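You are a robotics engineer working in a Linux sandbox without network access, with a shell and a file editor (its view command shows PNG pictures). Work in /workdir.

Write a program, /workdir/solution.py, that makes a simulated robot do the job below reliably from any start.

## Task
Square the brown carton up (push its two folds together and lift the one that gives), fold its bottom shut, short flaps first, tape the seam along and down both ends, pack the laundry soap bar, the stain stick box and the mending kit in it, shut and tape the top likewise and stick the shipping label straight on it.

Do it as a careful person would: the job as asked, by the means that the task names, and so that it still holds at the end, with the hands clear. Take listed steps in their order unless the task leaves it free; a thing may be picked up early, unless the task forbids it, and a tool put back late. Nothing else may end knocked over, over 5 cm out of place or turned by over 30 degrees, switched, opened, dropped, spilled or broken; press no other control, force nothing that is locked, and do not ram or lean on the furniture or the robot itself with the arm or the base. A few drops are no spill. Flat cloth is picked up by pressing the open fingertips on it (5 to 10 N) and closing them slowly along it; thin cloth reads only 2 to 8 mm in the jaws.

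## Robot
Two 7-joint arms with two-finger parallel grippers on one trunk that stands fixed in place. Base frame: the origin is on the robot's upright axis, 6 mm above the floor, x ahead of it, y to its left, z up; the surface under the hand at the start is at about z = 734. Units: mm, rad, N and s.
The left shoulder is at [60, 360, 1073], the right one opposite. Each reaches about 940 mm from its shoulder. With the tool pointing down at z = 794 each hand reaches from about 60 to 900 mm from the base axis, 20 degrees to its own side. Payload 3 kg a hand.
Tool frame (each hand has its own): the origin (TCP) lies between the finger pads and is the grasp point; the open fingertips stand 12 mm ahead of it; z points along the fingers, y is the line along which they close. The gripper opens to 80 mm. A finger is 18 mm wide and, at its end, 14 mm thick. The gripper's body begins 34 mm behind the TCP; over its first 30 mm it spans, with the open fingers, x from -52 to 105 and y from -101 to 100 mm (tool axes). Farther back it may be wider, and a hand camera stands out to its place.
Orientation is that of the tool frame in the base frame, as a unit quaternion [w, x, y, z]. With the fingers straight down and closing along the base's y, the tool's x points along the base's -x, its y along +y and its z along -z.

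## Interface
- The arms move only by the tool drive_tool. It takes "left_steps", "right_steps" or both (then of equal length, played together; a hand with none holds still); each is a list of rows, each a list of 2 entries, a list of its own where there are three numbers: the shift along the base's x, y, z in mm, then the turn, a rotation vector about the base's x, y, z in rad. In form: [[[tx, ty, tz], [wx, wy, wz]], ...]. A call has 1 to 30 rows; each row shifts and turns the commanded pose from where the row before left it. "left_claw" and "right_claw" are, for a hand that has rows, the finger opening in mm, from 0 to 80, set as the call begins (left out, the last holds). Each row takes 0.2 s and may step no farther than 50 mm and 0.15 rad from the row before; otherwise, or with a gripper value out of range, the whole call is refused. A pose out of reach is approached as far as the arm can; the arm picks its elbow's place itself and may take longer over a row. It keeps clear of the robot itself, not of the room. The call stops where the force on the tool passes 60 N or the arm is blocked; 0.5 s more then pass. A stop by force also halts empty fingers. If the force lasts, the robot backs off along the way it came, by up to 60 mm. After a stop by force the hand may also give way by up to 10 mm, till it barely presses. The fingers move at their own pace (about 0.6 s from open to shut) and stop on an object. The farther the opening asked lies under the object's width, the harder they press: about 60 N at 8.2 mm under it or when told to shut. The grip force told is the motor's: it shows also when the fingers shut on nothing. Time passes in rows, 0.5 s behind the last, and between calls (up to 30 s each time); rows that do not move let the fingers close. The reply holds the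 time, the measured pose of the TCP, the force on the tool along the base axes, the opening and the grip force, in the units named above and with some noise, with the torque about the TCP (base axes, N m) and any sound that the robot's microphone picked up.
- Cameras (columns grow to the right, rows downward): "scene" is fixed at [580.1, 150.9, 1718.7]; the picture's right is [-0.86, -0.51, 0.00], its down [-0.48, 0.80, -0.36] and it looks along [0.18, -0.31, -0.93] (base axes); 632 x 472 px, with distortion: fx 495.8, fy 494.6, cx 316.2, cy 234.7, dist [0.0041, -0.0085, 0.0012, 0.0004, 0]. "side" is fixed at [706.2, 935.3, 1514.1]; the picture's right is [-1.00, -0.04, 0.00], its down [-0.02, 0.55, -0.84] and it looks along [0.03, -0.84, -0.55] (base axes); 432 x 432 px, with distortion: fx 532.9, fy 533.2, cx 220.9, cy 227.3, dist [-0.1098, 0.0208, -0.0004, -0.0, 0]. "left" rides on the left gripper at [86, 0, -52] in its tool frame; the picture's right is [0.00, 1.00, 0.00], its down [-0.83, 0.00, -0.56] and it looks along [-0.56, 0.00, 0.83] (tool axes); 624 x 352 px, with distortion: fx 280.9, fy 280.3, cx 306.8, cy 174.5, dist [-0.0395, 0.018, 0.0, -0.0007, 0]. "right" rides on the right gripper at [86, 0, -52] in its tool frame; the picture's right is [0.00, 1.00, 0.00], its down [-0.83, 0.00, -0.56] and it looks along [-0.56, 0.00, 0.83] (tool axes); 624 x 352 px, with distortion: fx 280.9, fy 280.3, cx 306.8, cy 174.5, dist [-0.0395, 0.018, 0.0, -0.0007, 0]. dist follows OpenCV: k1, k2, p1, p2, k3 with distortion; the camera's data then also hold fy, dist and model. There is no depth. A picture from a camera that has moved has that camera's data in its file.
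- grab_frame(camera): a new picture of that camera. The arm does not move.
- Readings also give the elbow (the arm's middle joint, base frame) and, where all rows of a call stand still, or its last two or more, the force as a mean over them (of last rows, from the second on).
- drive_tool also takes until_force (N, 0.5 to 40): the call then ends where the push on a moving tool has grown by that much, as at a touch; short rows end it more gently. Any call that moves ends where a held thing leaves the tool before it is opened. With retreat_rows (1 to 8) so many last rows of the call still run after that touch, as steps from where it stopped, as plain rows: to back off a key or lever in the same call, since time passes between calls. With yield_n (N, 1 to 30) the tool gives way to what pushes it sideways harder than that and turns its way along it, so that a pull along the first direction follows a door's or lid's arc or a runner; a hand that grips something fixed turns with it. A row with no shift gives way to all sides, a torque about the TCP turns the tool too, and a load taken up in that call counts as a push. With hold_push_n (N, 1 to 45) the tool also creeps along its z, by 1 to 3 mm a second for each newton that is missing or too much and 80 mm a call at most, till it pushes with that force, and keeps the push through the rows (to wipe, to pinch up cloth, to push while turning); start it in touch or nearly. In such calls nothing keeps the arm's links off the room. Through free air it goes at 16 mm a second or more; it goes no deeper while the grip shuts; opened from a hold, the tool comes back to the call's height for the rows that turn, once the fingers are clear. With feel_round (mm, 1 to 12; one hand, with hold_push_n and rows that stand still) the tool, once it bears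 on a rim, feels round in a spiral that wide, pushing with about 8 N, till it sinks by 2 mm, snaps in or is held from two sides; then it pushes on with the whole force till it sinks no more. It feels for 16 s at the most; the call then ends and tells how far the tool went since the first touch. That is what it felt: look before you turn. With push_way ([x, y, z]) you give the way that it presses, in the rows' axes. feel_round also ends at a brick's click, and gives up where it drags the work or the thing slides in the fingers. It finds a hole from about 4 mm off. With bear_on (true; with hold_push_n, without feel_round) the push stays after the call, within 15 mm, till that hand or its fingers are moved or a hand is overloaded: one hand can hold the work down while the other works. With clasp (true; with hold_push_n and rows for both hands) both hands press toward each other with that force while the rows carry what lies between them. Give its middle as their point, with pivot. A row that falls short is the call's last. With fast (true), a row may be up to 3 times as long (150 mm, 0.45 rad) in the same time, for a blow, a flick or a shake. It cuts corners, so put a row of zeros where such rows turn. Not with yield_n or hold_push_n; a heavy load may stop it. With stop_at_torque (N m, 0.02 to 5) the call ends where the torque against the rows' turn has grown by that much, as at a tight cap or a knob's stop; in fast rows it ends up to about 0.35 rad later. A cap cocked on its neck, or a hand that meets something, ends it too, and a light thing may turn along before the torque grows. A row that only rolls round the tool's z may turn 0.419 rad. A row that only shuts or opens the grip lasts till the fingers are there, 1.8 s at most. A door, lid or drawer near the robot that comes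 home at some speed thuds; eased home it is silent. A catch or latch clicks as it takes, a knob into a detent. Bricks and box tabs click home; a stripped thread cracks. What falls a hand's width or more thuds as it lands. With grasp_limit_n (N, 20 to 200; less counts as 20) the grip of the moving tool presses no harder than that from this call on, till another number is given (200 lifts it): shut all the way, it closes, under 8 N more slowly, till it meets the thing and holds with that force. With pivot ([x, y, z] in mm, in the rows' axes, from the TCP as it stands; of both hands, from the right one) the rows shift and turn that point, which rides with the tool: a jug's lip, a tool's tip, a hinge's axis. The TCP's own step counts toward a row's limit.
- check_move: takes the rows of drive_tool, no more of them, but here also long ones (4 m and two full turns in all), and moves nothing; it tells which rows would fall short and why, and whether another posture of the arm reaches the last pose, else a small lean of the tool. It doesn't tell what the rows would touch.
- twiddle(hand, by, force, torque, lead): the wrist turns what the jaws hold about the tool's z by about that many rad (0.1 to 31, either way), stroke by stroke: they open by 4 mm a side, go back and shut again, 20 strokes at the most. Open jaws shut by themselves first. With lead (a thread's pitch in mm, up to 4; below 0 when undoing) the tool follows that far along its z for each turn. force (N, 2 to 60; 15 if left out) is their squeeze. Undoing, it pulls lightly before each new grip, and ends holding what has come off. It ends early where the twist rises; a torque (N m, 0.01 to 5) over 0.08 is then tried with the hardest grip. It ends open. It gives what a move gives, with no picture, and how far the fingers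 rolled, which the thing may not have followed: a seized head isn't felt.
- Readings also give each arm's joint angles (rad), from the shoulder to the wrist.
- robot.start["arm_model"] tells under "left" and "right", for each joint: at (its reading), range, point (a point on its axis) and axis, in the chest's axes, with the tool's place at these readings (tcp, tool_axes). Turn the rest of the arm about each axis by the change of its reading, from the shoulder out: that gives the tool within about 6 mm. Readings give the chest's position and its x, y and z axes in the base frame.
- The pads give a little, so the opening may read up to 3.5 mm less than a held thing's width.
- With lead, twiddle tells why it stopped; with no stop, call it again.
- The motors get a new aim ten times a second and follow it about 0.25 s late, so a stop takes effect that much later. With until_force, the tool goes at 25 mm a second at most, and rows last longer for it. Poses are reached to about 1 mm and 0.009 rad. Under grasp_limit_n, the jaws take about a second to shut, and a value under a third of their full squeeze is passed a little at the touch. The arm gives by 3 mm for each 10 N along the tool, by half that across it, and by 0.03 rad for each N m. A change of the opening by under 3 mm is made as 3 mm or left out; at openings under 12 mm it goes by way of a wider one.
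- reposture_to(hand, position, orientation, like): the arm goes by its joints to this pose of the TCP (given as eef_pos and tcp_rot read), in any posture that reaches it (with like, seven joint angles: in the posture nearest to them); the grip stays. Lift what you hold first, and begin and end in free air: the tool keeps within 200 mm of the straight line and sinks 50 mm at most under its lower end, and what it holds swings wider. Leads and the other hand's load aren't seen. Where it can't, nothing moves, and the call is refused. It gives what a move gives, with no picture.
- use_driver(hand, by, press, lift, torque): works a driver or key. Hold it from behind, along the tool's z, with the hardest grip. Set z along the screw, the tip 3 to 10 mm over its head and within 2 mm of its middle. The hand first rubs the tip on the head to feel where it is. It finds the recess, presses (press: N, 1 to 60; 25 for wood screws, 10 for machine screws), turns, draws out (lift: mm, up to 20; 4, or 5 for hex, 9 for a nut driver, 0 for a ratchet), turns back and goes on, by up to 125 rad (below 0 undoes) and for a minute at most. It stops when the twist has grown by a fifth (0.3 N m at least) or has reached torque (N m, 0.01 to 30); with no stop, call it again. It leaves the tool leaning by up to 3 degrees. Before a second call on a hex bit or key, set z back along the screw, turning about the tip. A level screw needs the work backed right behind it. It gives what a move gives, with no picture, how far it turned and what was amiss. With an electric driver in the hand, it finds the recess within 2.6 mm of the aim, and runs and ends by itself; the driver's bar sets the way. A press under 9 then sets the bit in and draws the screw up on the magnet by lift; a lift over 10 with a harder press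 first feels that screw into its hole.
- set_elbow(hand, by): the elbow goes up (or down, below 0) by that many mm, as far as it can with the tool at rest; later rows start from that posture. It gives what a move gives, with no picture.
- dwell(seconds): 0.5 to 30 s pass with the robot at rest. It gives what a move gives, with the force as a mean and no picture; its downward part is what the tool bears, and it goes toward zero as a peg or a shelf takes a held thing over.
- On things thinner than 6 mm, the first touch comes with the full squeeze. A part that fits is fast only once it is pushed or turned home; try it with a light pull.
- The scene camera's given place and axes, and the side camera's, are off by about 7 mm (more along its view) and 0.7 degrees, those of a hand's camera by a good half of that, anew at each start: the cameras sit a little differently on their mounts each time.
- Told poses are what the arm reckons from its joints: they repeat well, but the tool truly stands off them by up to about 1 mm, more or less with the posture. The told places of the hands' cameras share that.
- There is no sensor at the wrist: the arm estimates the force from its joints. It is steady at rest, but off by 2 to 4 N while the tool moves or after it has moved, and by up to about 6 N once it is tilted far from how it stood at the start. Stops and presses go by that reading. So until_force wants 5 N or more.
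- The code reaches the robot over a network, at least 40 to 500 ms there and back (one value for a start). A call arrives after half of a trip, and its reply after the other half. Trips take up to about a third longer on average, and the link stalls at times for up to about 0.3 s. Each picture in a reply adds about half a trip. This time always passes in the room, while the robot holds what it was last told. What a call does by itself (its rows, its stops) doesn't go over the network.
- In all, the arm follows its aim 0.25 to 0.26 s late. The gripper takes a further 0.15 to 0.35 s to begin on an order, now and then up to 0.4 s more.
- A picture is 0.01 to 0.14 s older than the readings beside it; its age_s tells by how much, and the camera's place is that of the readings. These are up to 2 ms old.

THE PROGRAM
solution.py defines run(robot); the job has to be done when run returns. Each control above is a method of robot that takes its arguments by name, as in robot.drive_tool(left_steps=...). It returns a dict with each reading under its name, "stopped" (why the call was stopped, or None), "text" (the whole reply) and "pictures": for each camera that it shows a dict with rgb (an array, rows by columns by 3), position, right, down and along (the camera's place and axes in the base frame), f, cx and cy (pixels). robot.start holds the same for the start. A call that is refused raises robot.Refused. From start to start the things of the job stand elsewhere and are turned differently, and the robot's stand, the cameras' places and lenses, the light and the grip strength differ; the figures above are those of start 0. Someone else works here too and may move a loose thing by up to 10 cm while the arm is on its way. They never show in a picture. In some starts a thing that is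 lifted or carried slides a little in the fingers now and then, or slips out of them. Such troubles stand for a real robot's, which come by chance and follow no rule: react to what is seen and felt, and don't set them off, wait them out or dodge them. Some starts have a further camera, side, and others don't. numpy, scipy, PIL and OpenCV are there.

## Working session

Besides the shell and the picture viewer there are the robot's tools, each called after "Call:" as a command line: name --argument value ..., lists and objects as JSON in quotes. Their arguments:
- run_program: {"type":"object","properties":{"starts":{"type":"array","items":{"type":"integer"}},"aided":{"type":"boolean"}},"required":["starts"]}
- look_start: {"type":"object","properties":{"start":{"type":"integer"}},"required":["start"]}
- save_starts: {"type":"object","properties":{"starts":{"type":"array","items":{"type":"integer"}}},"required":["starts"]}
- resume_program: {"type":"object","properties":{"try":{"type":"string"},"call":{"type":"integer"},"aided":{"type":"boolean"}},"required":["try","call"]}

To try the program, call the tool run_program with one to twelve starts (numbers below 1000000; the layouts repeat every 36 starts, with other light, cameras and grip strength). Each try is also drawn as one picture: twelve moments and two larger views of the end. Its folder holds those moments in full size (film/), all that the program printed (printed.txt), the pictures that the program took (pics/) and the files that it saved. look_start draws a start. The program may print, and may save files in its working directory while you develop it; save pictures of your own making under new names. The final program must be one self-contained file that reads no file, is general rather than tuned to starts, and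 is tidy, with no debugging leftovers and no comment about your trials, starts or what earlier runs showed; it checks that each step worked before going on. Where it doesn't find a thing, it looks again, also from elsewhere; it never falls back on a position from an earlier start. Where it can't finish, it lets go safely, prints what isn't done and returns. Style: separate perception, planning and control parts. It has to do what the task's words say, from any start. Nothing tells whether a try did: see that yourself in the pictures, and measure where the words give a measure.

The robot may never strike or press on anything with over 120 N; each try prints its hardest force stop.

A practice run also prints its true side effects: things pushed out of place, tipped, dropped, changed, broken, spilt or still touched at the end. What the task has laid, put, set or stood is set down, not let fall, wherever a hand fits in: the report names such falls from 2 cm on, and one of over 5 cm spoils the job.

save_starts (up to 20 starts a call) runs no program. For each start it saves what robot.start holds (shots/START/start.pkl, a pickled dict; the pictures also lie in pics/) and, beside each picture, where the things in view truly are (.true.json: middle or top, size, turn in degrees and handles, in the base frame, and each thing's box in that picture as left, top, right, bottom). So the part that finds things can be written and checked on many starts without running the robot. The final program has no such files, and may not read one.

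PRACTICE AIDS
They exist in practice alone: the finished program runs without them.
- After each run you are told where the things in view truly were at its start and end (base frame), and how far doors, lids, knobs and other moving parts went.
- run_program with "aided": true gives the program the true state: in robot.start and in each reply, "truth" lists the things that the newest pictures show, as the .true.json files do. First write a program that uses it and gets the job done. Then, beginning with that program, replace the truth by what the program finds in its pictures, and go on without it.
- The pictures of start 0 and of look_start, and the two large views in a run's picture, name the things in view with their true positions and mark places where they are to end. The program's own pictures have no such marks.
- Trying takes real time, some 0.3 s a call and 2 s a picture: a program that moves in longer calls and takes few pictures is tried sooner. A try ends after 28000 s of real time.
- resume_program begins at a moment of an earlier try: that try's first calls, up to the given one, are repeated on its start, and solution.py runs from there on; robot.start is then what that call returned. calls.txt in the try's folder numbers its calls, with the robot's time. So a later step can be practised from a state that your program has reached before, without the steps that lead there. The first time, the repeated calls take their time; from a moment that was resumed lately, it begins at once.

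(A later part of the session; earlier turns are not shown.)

```bash
cd /workdir && cat src/30_control.py
```

```text
# ----------------------------------------------------------------------------
# Control: moving the arms, and pointing their cameras
# ----------------------------------------------------------------------------

class Stopped(Failure):
    """A move was stopped by force."""


class FellShort(Failure):
    """A hand did not get to its goal."""


class Slipped(Failure):
    """A held thing left the fingers."""


def along(way, part):
    place = part * (len(way) - 1)
    k = min(int(place), len(way) - 2)
    return way[k].toward(way[k + 1], place - k)


def rows_between(start, goal, step, twist):
    return max(np.linalg.norm(goal.p - start.p) / step, np.linalg.norm(rotvec(goal.R @ start.R.T)) / twist)


class Arms:
    """Drives the hands through poses and keeps the latest readings."""

    STIFFNESS = 3.

    def __init__(self, robot, planner):
        self.robot, self.planner, self.scene = robot, planner, planner.scene
        self.reading = robot.start
        self.aim = {hand: self.pose(hand) for hand in HANDS}
        self.heard = ""

    def pose(self, hand):
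        w, x, y, z = self.reading[hand + "_tcp_rot"]
        return Pose(self.reading[hand + "_eef_pos"], Rotation.from_quat((x, y, z, w)).as_matrix())

    def force(self, hand):
        return vec(*self.reading[hand + "_force"])

    def joints(self, hand):
        return vec(*self.reading[hand + "_joint angles"])

    def gap(self, hand):
        return self.reading[hand + "_finger_gap"]

    def squeeze(self, hand):
        """The grip's force; a small one is read several times, as it is hardly above the noise."""
        forces = [self.reading[hand + "_grasp_force"]]
        while np.mean(forces) < 3 and len(forces) < 7:
            self.wait(.5)
            forces.append(self.reading[hand + "_grasp_force"])
        return np.mean(forces)

    def holds(self, hand):
        return 10 < self.gap(hand) < 70 and self.squeeze(hand) > .45

    def idle(self):
        """The hands that neither hold nor press anything."""
        return [hand for hand in HANDS if self.reading[hand + "_grasp_force"] < 3 and np.linalg.norm(self.force(hand)) < 9]

    def _note(self, reading):
        self.reading = reading
        self.heard += " ".join(line for line in reading["text"].splitlines() if line.startswith("heard"))

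    def _on_aim(self, hand):
        return rows_between(self.pose(hand), self.aim[hand], 7 + .7 * np.linalg.norm(self.force(hand)), .12) < 1

    def move(self, ways, step=45., twist=.14, rest=0, jaws=None, **options):
        """Takes the hands together through their poses; tells whether until_force ended the move."""
        passed = {hand: [self.pose(hand) if "until_force" in options else self.aim[hand]] for hand in ways}
        for goals in zip(*ways.values()):
            count = max(rows_between(passed[hand][-1], goal, step, twist) for hand, goal in zip(ways, goals))
            parts = np.linspace(0, 1, max(int(np.ceil(count - 1e-3)), 1) + 1)[1:]
            for hand, goal in zip(ways, goals):
                passed[hand] += [passed[hand][-1].toward(goal, part) for part in parts]
        rows = {hand: [[(b.p - a.p).tolist(), rotvec(b.R @ a.R.T).tolist()] for a, b in zip(poses, poses[1:])]
                + [[[0, 0, 0], [0, 0, 0]]] * rest for hand, poses in passed.items()}
        options.update({hand + "_claw": float(gap) for hand, gap in (jaws or {}).items()})
        for first in range(0, max(map(len, rows.values())), 30):
            self._note(self.robot.drive_tool(**{hand + "_steps": rows[hand][first:first + 30] for hand in ways}, **options))
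            self.aim.update({hand: poses[:first + 31][-1] for hand, poses in passed.items()})
            reason = self.reading["stopped"]
            if reason:
                self.aim.update({hand: self.pose(hand) for hand in HANDS})
                if "left the tool" in reason:
                    raise Slipped(reason)
                if "until_force" not in options:
                    raise Stopped(reason)
                return True
            short = dict(re.findall(r"(left|right) hand out of reach.*?row (\d+)", self.reading["text"]))
            if short:
                row = first + min(map(int, short.values()))
                goals = {hand: poses[:row + 1][-1] for hand, poses in passed.items()}
                self.aim.update(goals, **{hand: self.pose(hand) for hand in short})
                if any(rows_between(self.aim[hand], goal, 20, .15) > 1 for hand, goal in goals.items()):
                    raise FellShort("a hand fell short of its goal")
                left = {hand: poses[row + 1:] for hand, poses in passed.items()}
                return all(left.values()) and self.move(left, step, twist, rest, **options)
            self.aim.update({hand: self.pose(hand) for hand in ways if not self._on_aim(hand)})
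        return False

    def go(self, hand, *poses, **options):
        return self.move({hand: poses}, **options)

    def shift(self, hands, by, **options):
        return self.move({hand: [self.aim[hand] + by] for hand in hands}, **options)

    def jaws(self, hand, gap, limit=200):
        self.go(hand, self.aim[hand], jaws={hand: gap}, rest=2, grasp_limit_n=limit)

    def _exact_gap(self, hand):
        """Short moves of the jaws are whole millimetres, so how they are rounded tells the gap finely."""
        gap = self.gap(hand)
        for move, doubt in ((5, .18), (-5, .09), (5, .045), (-5, .02)):
            self.jaws(hand, gap + move - .5)
            moved = round(self.gap(hand) - gap)
            gap += moved + (-doubt if moved == move else doubt)
        return gap

    def open_in_step(self, hand, wide):
        """Long moves of the jaws end anywhere: repeats them till the gap lies just over a whole millimetre."""
        for _ in range(40):
            if abs(wrap(self.gap(hand) - .22, 1)) < .28 and abs(wrap(self._exact_gap(hand) - .22, 1)) < .095:
                return
            for opening in (76, 14, wide):
                self.jaws(hand, opening)

    def grip_lightly(self, hand, width):
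        """Centres a box between the jaws and closes them by less than the millimetre that brings the full squeeze."""
        for play in (2.6, 1.6, .6, .6):
            self.jaws(hand, width + play)
            askew = play == 1.6 and self.squeeze(hand) > 1
            self.jaws(hand, width + 7)
            if askew:
                return
        self.jaws(hand, width + wrap(self._exact_gap(hand) - .56, 1))

    def raise_elbow(self, hand):
        """Brings an elbow that has swung aside back up, where it leaves the wrist its range."""
        if abs(self.joints(hand)[2]) > .9:
            with contextlib.suppress(self.robot.Refused):
                self._note(self.robot.set_elbow(hand=hand, by=200))

    def wait(self, seconds):
        for _ in range(int(np.ceil(seconds / 30))):
            self._note(self.robot.dwell(seconds=max(seconds / np.ceil(seconds / 30), .5)))

    def press(self, hand, force, reach):
        """Goes down in small steps, from just above a thing, until it bears that force."""
        free, start = self.force(hand)[2], self.aim[hand].p[2]
        while self.force(hand)[2] - free < force:
            if start - self.aim[hand].p[2] >= reach:
                return False
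            self.shift([hand], -Z * max((force + free - self.force(hand)[2]) / self.STIFFNESS, .7), rest=2)
        return True

    def _reposture(self, hand, pose, joints):
        x, y, z, w = Rotation.from_matrix(pose.R).as_quat()
        with contextlib.suppress(self.robot.Refused):
            self._note(self.robot.reposture_to(hand=hand, position=pose.p.tolist(), orientation=[w, x, y, z], like=joints.tolist()))
            self.aim[hand] = self.pose(hand)

    def obstacles(self, moving, without=()):
        """The things on the table and the hands that stand still."""
        shapes = (((-55, -101, -260), (60, 101, -37)), ((0, -20, -90), (114, 20, -50)), ((-9, -55, -40), (9, 55, 12)))
        return self.scene.obstacles(*without) + [Box(self.aim[hand], *shape) for hand in HANDS if hand not in moving for shape in shapes]

    def _cross(self, strokes, without, twist, jaws):
        """Follows the planned routes, and then takes the planned postures where there is room to."""
        obstacles = self.obstacles(strokes, without)
        routes = {hand: self.planner.route(stroke, self.aim[hand], self.joints(hand), obstacles) for hand, stroke in strokes.items()}
        count = max(sum(rows_between(a, b, 42, .93 * twist) for a, b in zip(way, way[1:])) for way, _ in routes.values())
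        parts = np.linspace(0, 1, int(count) + 2)
        self.move({hand: [along(way, part) for part in parts] for hand, (way, _) in routes.items()}, 49, 1.06 * twist, jaws=jaws)
        for hand, (way, wanted) in routes.items():
            joints = self.joints(hand)
            if np.abs(joints - wanted).max() > .5 and self.planner.can_swing(strokes[hand], joints, wanted, self.obstacles([hand], without)):
                self._reposture(hand, way[-1], wanted)

    def travel(self, *strokes, above=0., without=(), twist=.14, open_jaws=True):
        """Takes hands through free air to the start of their strokes, or that far above it; an idle hand makes way."""
        strokes = {stroke.hand: stroke._replace(poses=[stroke.poses[0] + Z * above, *stroke.poses]) for stroke in strokes}
        for hand in self.idle():
            if np.linalg.norm(self.aim[hand].p - self.parking(hand).poses[0].p) > 30:
                strokes.setdefault(hand, self.parking(hand))
        try:
            self._cross(strokes, without, twist, {hand: stroke.gap for hand, stroke in strokes.items() if open_jaws})
        except FellShort:
            for hand, stroke in strokes.items():
                self._cross({hand: stroke._replace(poses=self.parking(hand).poses)}, without, twist, {})
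            for hand, stroke in strokes.items():
                self._cross({hand: stroke}, without, twist, {})
        goals = {hand: stroke.poses[:1] for hand, stroke in strokes.items()}
        self.move(goals, 30, rest=2)
        astray = {hand: self.pose(hand) for hand in goals if rows_between(self.pose(hand), self.aim[hand], 2, .02) > 1}
        if astray:
            self.aim.update(astray)
            self.move(goals, rest=1)

    def set_down(self, stroke, name):
        """Puts the held thing down at the stroke's pose and opens the jaws to the stroke's gap."""
        self.travel(stroke, above=50, without=[name], twist=.11, open_jaws=False)
        self.go(stroke.hand, stroke.poses[0] + 14 * Z, step=12, rest=1)
        self.go(stroke.hand, stroke.poses[0] + -1 * Z, step=3, until_force=14)
        self.jaws(stroke.hand, stroke.gap)
        self.shift([stroke.hand], 90 * Z, step=25)

    def parking(self, hand):
        return Stroke(hand, [Pose((380, {"left": 460, "right": -600}[hand], self.scene.table + 330), DOWN)])

    def park(self):
        self.travel(*map(self.parking, HANDS))


class Eyes:
    """Keeps the scene up to date from the hands' cameras."""

    def __init__(self, robot, arms):
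        self.robot, self.arms, self.planner, self.scene = robot, arms, arms.planner, arms.scene
        self.mounts = {hand: np.zeros(6) for hand in HANDS}
        self.chromas = {hand: [] for hand in HANDS}
        self.doubted = Pose(0 * X)

    def snap(self, hand):
        picture = self.robot.grab_frame(camera=hand)["pictures"][hand]
        chroma, chromas = table_chroma(picture["rgb"]), self.chromas[hand]
        if chroma is not None and len(chromas) < len(SURVEY):
            chromas.append(chroma)
        return View(picture, self.mounts[hand], self.arms.gap(hand), np.mean(chromas or [TABLE_CHROMA], 0))

    def look(self, target, azimuths, pitch, distance):
        """Views of the target; azimuths names the hands, each with its ways of looking, best first."""
        obstacles = self.arms.obstacles([*azimuths, *self.arms.idle()])
        strokes = [self.planner.viewpoint(hand, target, ways, pitch, distance, obstacles) for hand, ways in azimuths.items()]
        strokes = [stroke for stroke in strokes if stroke]
        if strokes:
            self.arms.travel(*strokes)
        return [self.snap(stroke.hand) for stroke in strokes]

    def survey(self):
        """Finds the table and the things on it, and learns how the cameras sit on their mounts."""
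        scene, views = self.scene, []
        for x, spread, yaw, tilt in SURVEY:
            rotations = {hand: turn(-Z * SIDE[hand] * rad(yaw)) @ turn(Y * rad(tilt)) @ DOWN for hand in HANDS}
            middle = scene.poses[CARTON].p[1] - 70 if CARTON in scene.poses else -150
            self.arms.travel(*[Stroke(hand, [Pose((x, middle + SIDE[hand] * spread, scene.table + 300), rotations[hand])]) for hand in HANDS])
            views += map(self.snap, HANDS)
            if CARTON not in scene.poses:
                scene.poses.update((CARTON, pose) for pose in (find_flat_carton([view], scene.table) for view in views[-2:]) if pose)
        if CARTON not in scene.poses:
            raise Failure("the carton was not found")
        self._take_stock(views, 12)
        scene.table = self._touch_table(views)
        self._take_stock(views, .3)
        for name in (GUN, LABEL, *GOODS):
            if name not in scene.poses:
                self.seek(name)

    def _take_stock(self, views, height_doubt):
        scene = self.scene
        scene.poses[CARTON] = calibrate(views, list(self.mounts.values()), scene.poses[CARTON], scene.table, height_doubt)
        scene.table = scene.poses[CARTON].p[2]
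        scene.top = find_table_top(views, scene.table)
        if scene.top is None:
            raise Failure("the table was not found")
        for name in (BOARD, GUN, LABEL, *GOODS):
            found = find_board(views, scene.table) if name == BOARD else find(name, views, scene.table, scene.in_the_open)
            if found:
                scene.poses[name] = found

    def _touch_table(self, views):
        plan = self.planner.table_touch(lambda points: ground_map(views, "table", points).min() > .6)
        if plan is None:
            raise Failure("no bare spot of the table is in reach")
        hand = plan.strokes[0].hand
        self.arms.travel(plan.strokes[0], above=35)
        self.arms.shift([hand], -22 * Z, step=6, rest=1)
        if not self.arms.shift([hand], -35 * Z, step=2.5, until_force=6):
            raise Failure("the table was not felt")
        height = self.arms.pose(hand).p[2] - FINGERTIP
        self.arms.shift([hand], 60 * Z, step=20)
        return height

    def update(self, views, *names):
        """Takes the things' places from the views; tells whether any has moved."""
        moved = False
        for name in names:
            known = self.scene.poses[name]
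            if in_sight(name, known, views):
                found = track(name, known, views) or find(name, views, self.scene.table, self.scene.in_the_open)
                if found:
                    self.scene.poses[name] = found
                else:
                    self.seek(name)
                moved |= not found or np.linalg.norm(found.p - known.p) > 7 or abs(wrap(found.yaw - known.yaw, np.pi)) > .12
        return moved

    def lies_between_fingers(self, hand, name, pose):
        """Whether a good still lies at that pose; a doubt that the view from above has since refuted is not raised again."""
        seen, fill = close_up(name, pose, self.snap(hand), lifted=False)
        if (fill > .3 and rows_between(seen, pose, 8, .1) < 1) or rows_between(self.doubted, pose, 3, .03) < 1:
            return True
        self.doubted = pose
        return False

    def hangs_well(self, hand, name, pose):
        seen, fill = close_up(name, pose, self.snap(hand), lifted=True)
        return fill < .5 or rows_between(seen, pose, 22, .5) < 1

    def seek(self, name):
        """Looks for a thing from one place after another; one that may have fallen is then looked at from more sides."""
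        scene, hand = self.scene, "right" if name in (GUN, CARTON) else "left"
        middle = scene.poses[name].p if name in scene.poses else scene.poses[CARTON].p + Y * SIDE[hand] * 300
        for shift, azimuth, pitch, distance in SEARCH:
            views = self.look(vec(*middle[:2] + shift, scene.table), {hand: (azimuth, azimuth / 2, 0)}, pitch, distance)
            found = (find_fallen if name in FALLEN else find)(name, views, scene.table, scene.in_the_open)
            if found and name in FALLEN:
                for side in (1, -1):
                    views += self.look(found.p, {hand: side * vec(60, 40, 80, 20)}, 52, 330)
                found = find_fallen(name, views, scene.table, scene.in_the_open)
            if found:
                scene.poses[name] = found
                return
        raise Failure(f"the {name} was not found")

    def round_carton(self, height):
        """A view of the carton from each hand's side."""
        return self.look(self.scene.poses[CARTON].p + Z * height, {"left": (-50, -35, -65), "right": (50, 35, 65)}, 48, 430)

    def measure_standing(self, height, long_flaps=(), short_flaps=()):
        """Updates the standing carton's place from new views; the flaps' angles are as expected."""
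        for _ in range(2):
            views = self.round_carton(height / 2 + 30)
            found = fit_standing(views, self.scene.poses[CARTON], height, long_flaps, short_flaps)
            if found:
                top = height + FLAP * cos(min(found.long_flaps, default=90))
                self.scene.set_carton(found.pose, (2 * HALF_LONG, 2 * HALF_WIDE, top))
                return found, views
        raise Failure("the carton does not stand as it should")

    def laid_label(self):
        return laid_label(self.measure_standing(SHUT_HEIGHT)[1], self.scene.poses[CARTON])

    def taped(self, height):
        """Whether tape shows all along the seam and down both ends."""
        views = self.measure_standing(height)[1]
        carton = self.scene.poses[CARTON]
        for end in (-1, 1):
            azimuths = np.degrees(carton.yaw) + 90 * (1 + end) - end * vec(0, 20, 40)
            views += self.look(carton(end * HALF_LONG, 0, height - 25), {"right": azimuths}, 56, 210)
        return min(tape_cover(views, carton, height)) > .8
```

```bash
cd /workdir && cat src/00_head.py src/20_poses.py
```

```text
"""Erect a flat carton, tape its bottom, pack three goods, tape its top and label it.

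Parts: measures, perception (hand cameras), planning (reach and clearance),
control (arm motion) and the job itself. Units are mm, N, s and rad; angles
in tables of poses are degrees.
"""
import contextlib
import itertools
import re
from collections import namedtuple

import cv2
import numpy as np
from scipy.optimize import least_squares
from scipy.spatial.transform import Rotation

X, Y, Z = np.eye(3)
HANDS = ("left", "right")
SIDE = {"left": 1, "right": -1}
rad = np.radians


class Failure(Exception):
    """A step of the job cannot be done."""


def vec(*values):
    return np.array(values, float)


def unit(v):
    return np.asarray(v, float) / np.linalg.norm(v)


def turn(rotvec):
    return cv2.Rodrigues(np.asarray(rotvec, float))[0]


def rotvec(matrix):
    return Rotation.from_matrix(matrix).as_rotvec()


def wrap(angle, period=2 * np.pi):
    return (angle + period / 2) % period - period / 2


def axes(z, x):
    """The rotation with that z axis whose x axis is nearest to x."""
    z = unit(z)
    x = unit(x - z * np.dot(x, z))
    return np.c_[x, np.cross(z, x), z]


class Pose:
    """A place p and a rotation R; calling it maps local points to its parent's frame."""

    def __init__(self, p, R=np.eye(3)):
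        self.p, self.R = np.asarray(p, float), R

    def __call__(self, *point):
        return self.p + np.asarray(point[0] if len(point) == 1 else point, float) @ self.R.T

    def __matmul__(self, other):
        return Pose(self(other.p), self.R @ other.R)

    def __add__(self, shift):
        return Pose(self.p + shift, self.R)

    def local(self, point):
        return (np.asarray(point, float) - self.p) @ self.R

    def inverse(self):
        return Pose(-self.p @ self.R, self.R.T)

    def toward(self, other, part):
        return Pose(self.p + part * (other.p - self.p), turn(part * rotvec(other.R @ self.R.T)) @ self.R)

    @property
    def yaw(self):
        return np.arctan2(self.R[1, 0], self.R[0, 0])


def flat(x, y, z, yaw):
    return Pose((x, y, z), turn(Z * yaw))


def block(x, y, z):
    """The corners of the box with those three ranges."""
    return np.array(list(itertools.product(x, y, z)), float)


def drum(x, y, radius, heights):
    angles = np.linspace(0, 2 * np.pi, 28, endpoint=False)
    return np.array([(x + radius * np.cos(a), y + radius * np.sin(a), z) for a in angles for z in heights])


# ----------------------------------------------------------------------------
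# Measures of the hand and of the things
# ----------------------------------------------------------------------------

DOWN = axes(-Z, -X)
FINGERTIP = 12
CAMERA = Pose((86, 0, -52), np.c_[Y, unit((-.8275, 0, -.5615)), unit((-.5615, 0, .8275))])

CARTON, GUN, LABEL, BOARD = "carton", "tape gun", "shipping label", "instruction board"
SOAP, STICK, KIT = "laundry soap bar", "stain stick box", "mending kit"
GOODS = {STICK: vec(100, 36, 36), SOAP: vec(95, 50, 34), KIT: vec(85, 52, 28)}

# The standing carton's frame lies on the table under its middle, x along the seam.
HALF_LONG, HALF_WIDE, OPEN_HEIGHT, SHUT_HEIGHT, FLAP = 124, 89, 189, 105.5, 85
# The flat carton's frame lies under the middle of its lower long wall, y toward the left fold.
LEFT_FOLD, RIGHT_FOLD, HALF_TUBE = 120, -290, 136.5

# The gun's frame lies on the table under its middle, x toward its head.
GUN_GRASP, GUN_ROLLER, GUN_HUB = vec(-40, -18, 29), vec(141, -50, 29), vec(39, 9, 54)

# The label's frame lies on the table under its middle, x from its free end to the feeder.
LABEL_LONG, LABEL_WIDE, FEEDER_HEIGHT = 114, 76, 75



# ----------------------------------------------------------------------------
# Planning I: the hands' poses for each step, in the frame of the thing handled
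# ----------------------------------------------------------------------------

def sin(degrees):
    return np.sin(rad(degrees))


def cos(degrees):
    return np.cos(rad(degrees))


def tip(point, z, x):
    """The tool's pose with the middle between its fingertips at that point."""
    return Pose(point - FINGERTIP * unit(z), axes(z, x))


def at_left_fold(x, y, z, lean):
    """The edges of both fingertips at a point of the left fold."""
    outward = vec(0, cos(lean), -sin(lean))
    return tip(vec(x, y, z) + 9 * outward, vec(0, -sin(lean), -cos(lean)), outward)


def at_right_fold(x, y, z, lean):
    """The open hand over the carton, the pad edge of its outer finger at a point of the right fold."""
    return tip(vec(x, y + 40 * cos(lean), z + 40 * sin(lean)), vec(0, sin(lean), -cos(lean)), -X)


def raising(x, angle, slide, off=0.):
    """Both hands on the folds with the end walls at that angle; the carton slides right as it opens."""
    squeeze = np.interp(angle, (2, 15, 30), (10, 6, 2))
    lean = np.clip(angle - 50, 8, 30)
    height = np.interp(angle, (6, 15), (1, 2.5)) + 17 * sin(lean)
    inward, up = squeeze * unit((240 + 170 * cos(angle), 170 * sin(angle)))
    shift = -Y * slide * np.interp(angle, (15, 50), (0, 1))
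    left = at_left_fold(x, LEFT_FOLD - squeeze + 3 * sin(angle) ** 4 - max(height - 8, 0) * cos(angle), height, lean)
    right = at_right_fold(x, -120 - 170 * cos(angle) - 4 * sin(angle) + inward,
                          2 + 170 * sin(angle) - .7 * up + 4 * sin(angle) ** 4, 15)
    return {"left": left + shift + off * Y, "right": right + shift + off * -Y}


def racking(x, angle, off=0., clear=None):
    """The right hand hooked over the tube's upper right corner, its inner finger pressing on top or clear of it."""
    press = np.interp(angle, (70, 85, 100, 112, 135), (6, 17, 17, 10, 6)) if clear is None else -clear
    return at_right_fold(x, -123 - 170 * cos(angle) - off, 8 + 170 * sin(angle) - press, 3)


def backing(x, angle, off=0.):
    """The left hand as a stop for the tube's foot, giving way to the wall that comes over it."""
    return raising(x, min(angle, 80), 0, off)["left"] + Y * np.interp(angle, (83, 100), (0, 26))


def clasping(hand, half):
    """Flat fingertips on the face at that distance along y, the camera toward z."""
    return tip(Y * SIDE[hand] * half, -Y * SIDE[hand], Z)


def tumbling(start, goal, size, way, lift):
    """The poses of a box's middle during a quarter turn about its y axis, just above the table."""
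    return [start.toward(goal, part) @ Pose(Z * (lift + (size[2] * cos(90 * part) + size[0] * sin(90 * part)) / 2),
                                            turn(Y * way * part * np.pi / 2)) for part in np.linspace(0, 1, 7)]


def on_short_flap(hand, facing, height, angle):
    """The open hand beyond the carton's end, its inner finger on the short flap."""
    radius = np.interp(angle, (-25, 0, 90), (64, 58, 42))
    x = 122 - radius * sin(angle) + 9 * cos(angle) + 47
    z = height - 6 + radius * cos(angle) + 4 * sin(angle)
    return tip(vec(SIDE[hand] * x, -12 * facing, z), vec(0, facing * sin(12), -cos(12)), Y * facing)


def on_long_flap(hand, height, angle, radius=55, lean=25):
    side = SIDE[hand]
    outward, normal = vec(0, side * cos(lean), -sin(lean)), vec(0, side * cos(angle), sin(angle))
    point = vec(0, side * (85 - radius * sin(angle)), height - 3 + radius * cos(angle))
    return tip(point + normal * (4 + 8 * abs(normal @ outward)), vec(0, -side * sin(lean), -cos(lean)), outward)


def pinching_flap(side, facing, height):
    return tip(vec(0, side * 87, height + 57), -Z, X * facing)


def straddling(z):
    """The open hand with a finger on each long flap, near the seam's near end."""
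    return tip(vec(-85, 0, z), vec(sin(12), 0, -cos(12)), -X)


def steadying(hand, z, lean=14):
    """The open hand on the long flap of its own side, leaning out of the seam's way."""
    side = SIDE[hand]
    return tip(vec(-20, side * 73, z - 2 + 9 * sin(lean)), vec(0, -side * sin(lean), -cos(lean)), side * Y)


def holding_gun(back, lean):
    return Pose(GUN_GRASP - back * X, axes(vec(sin(lean), 0, -cos(lean)), -X))


def swinging_gun(angle, facing, lean, side=1):
    """The fingers on the handle's end, raised by that angle about the gun's head; side is -1 with the plate up."""
    return Pose((155 - 293 * cos(angle), -18 * side, 293 * sin(angle)), axes(vec(sin(lean), 0, -cos(lean)), facing * X))


def gun_flip(gun, place, facing, lean):
    """The ways by which a gun lying plate up is raised till it hangs, and laid at the place on its other side."""
    raising_way = [flat(*gun.p[:2], place.p[2], gun.yaw) @ swinging_gun(angle, facing, lean, -1) for angle in np.linspace(6, 66, 7)]
    laying_way = [place @ swinging_gun(angle, -facing, min(.6 * angle, 42)) for angle in np.linspace(90, 6.2, 9)]
    return raising_way + [raising_way[-1] + 85 * Z], [laying_way[0] + 60 * Z] + laying_way


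def gun_at(x, z, tilt, y=0.):
    """The gun with its roller at that point, its handle tilted from upright toward the near end."""
    rotation = turn(-Y * rad(tilt)) @ np.c_[-Z, X, -Y]
    return Pose(vec(x, y, z) - rotation @ GUN_ROLLER, rotation)


# The roller's way: x, height over the shut top, the gun's tilt and, where it is off the seam, y.
# The approach lays the gun's side plate against the long wall, which undoes any sag of the gun in the fingers.
TAPE_APPROACH = [(80, -45, 0, -210), (80, -45, 0, -119), (153, -45, 0, -135), (150, -45, 0)]
TAPE_PRESS = [(x, -45, 0) for x in range(136, 113, -2)]
TAPE_UP = [(125, -45, 0), (125, -5, 0), (127, 3, 10), (124, 7, 20), (115, 7, 25), (86, 7, 25)]
TAPE_ALONG = [(-20, 7, 40), (-120, 7, 40)]
TAPE_ROUND = [(-132, 7, 41), (-144, 12, 42), (-143, 1, 55), (-141, -6, 68)]
TAPE_DOWN = [(-128, -7, 68), (-128, -47, 68)]
TAPE_CUT = [(-130, -47, tilt) for tilt in (41, 37, 33, 29)]
TAPE_LEAVE = [(-160, -35, 38), (-165, -20, 20), (-165, -20, 20, -140), (-60, -20, 20, -210)]


def pinching_label(x, z, slope, swing):
    """The fingers on the faces of the label's sloping end, the hand swung aside in that end's plane."""
    return tip(vec(x, 0, z), vec(cos(slope), 0, -sin(slope)) * cos(swing) + Y * sin(swing), Y)


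def peeling(swing):
    way = [(-85, 14), (-37, 8.5), (-37, 18), (-42, 48), (-57, 98)]
    return [pinching_label(x - 6 * abs(sin(swing)), FEEDER_HEIGHT + z, 30, swing) for x, z in way]


def label_root(swing):
    """Where the label's pinched end joins its body, in the tool's frame."""
    return pinching_label(-17, 0, 0, swing).inverse()


def laying(swing):
    """The label's far edge touches down first; the hand then swings about that edge."""
    way = [(48, 35, 25), (48, 35, -3), (35, 40, 0), (25, 47, 0), (15, 55, 0), (7, 60, 0), (1, 62, 0)]
    return [pinching_label(LABEL_LONG / 2 - 80 * cos(rise) - 17 * cos(slope), 80 * sin(rise) + 17 * sin(slope) + up,
                           slope, swing) for rise, slope, up in way]


STOW_LEAN = 12


def holding_good(name, lean):
    """The hand on a good that reaches out under the camera, as near its middle as the carton's wall allows."""
    length, _, height = GOODS[name]
    tilt = STOW_LEAN - lean
    overhang, depth = (22, 0) if name == SOAP else ((41 - (height - 7) * sin(tilt)) / cos(tilt), 7)
    return Pose((overhang - length / 2, 0, height - depth), axes(vec(-sin(lean), 0, -cos(lean)), X))


def eyeing_good(name):
    """The hand over a good, turned as for the grip and tilted so that its camera looks down on it."""
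    return tip(vec(-45, 0, GOODS[name][2] + 90), vec(sin(20), 0, -cos(20)), X)


def in_carton(x, roll, z):
    """The hand in the open carton; it leans toward its camera to fit between the long walls."""
    return Pose((x, 32 if z > 200 else 42, z), turn(-Y * rad(roll)) @ axes(vec(0, sin(STOW_LEAN), -cos(STOW_LEAN)), -Y))


def stowing(name, count, hand):
    """The hand's way down to where it lets a good go after count others.

    The goods keep to the middle, out of the short flaps' way: the second is brought up to the first from the
    side, and the third lies on both.
    """
    first = {STICK: [(15, 12, 130), (21, 12, 88), (21, 12, 40)], SOAP: [(13, 10, 130), (18, 10, 88), (18, 10, 44)]}
    second = [(-9, 0, 150), (-29, -16, 76), (-20, -5, 56)]
    third = [(-8, 0, 130), (-4, 0, 88), (-4, 0, 68)]
    (entry, roll, _), *_ = inside = (first.get(name), second, third)[count]
    way = [(entry, roll, z) for z in (265, 205, 187)] + inside
    return [in_carton(SIDE[hand] * x, SIDE[hand] * roll, z) for x, roll, z in way]


def gathering(edge):
    """The hand's way down to just above a good whose outer edge lies at that x, and the jaws' gap that reaches it."""
    x = np.sign(edge) * 18
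    return [in_carton(x / 2, 0, z) for z in (265, 205, 187, 130)] + [in_carton(x, 0, 63)], min(2 * abs(edge) - 72, 80)


def pressing(point, yaw, slant=0 * X):
    return tip(point, slant - Z, -vec(cos(yaw), sin(yaw), 0))


def toppling(top, way, yaw, slant):
    """The fingertips sweep through the top of a thing that stands on a narrow face."""
    return [pressing(top + reach * way, yaw, slant) for reach in (-62, 22)]


# Both hands' first looks: x, half the distance between the hands, their turn inward and their tilt.
SURVEY = [(400, 270, 0, 0), (520, 240, 45, 12), (640, 210, 85, 0)]
# Looks for a missing thing: the shift from where it is expected, azimuth, pitch and distance.
SEARCH = [((0, 0), 0, 70, 330), ((0, 0), -50, 60, 380), ((0, 0), 50, 60, 380), ((-150, 0), 0, 85, 420),
          ((0, 200), 0, 70, 420), ((0, -200), 0, 70, 420), ((150, 0), -20, 60, 420)]


def viewing(target, azimuth, pitch, distance):
    along = vec(cos(azimuth) * cos(pitch), sin(azimuth) * cos(pitch), -sin(pitch))
    return Pose(target - distance * along, axes(along, vec(-sin(azimuth), cos(azimuth), 0))) @ CAMERA.inverse()
```

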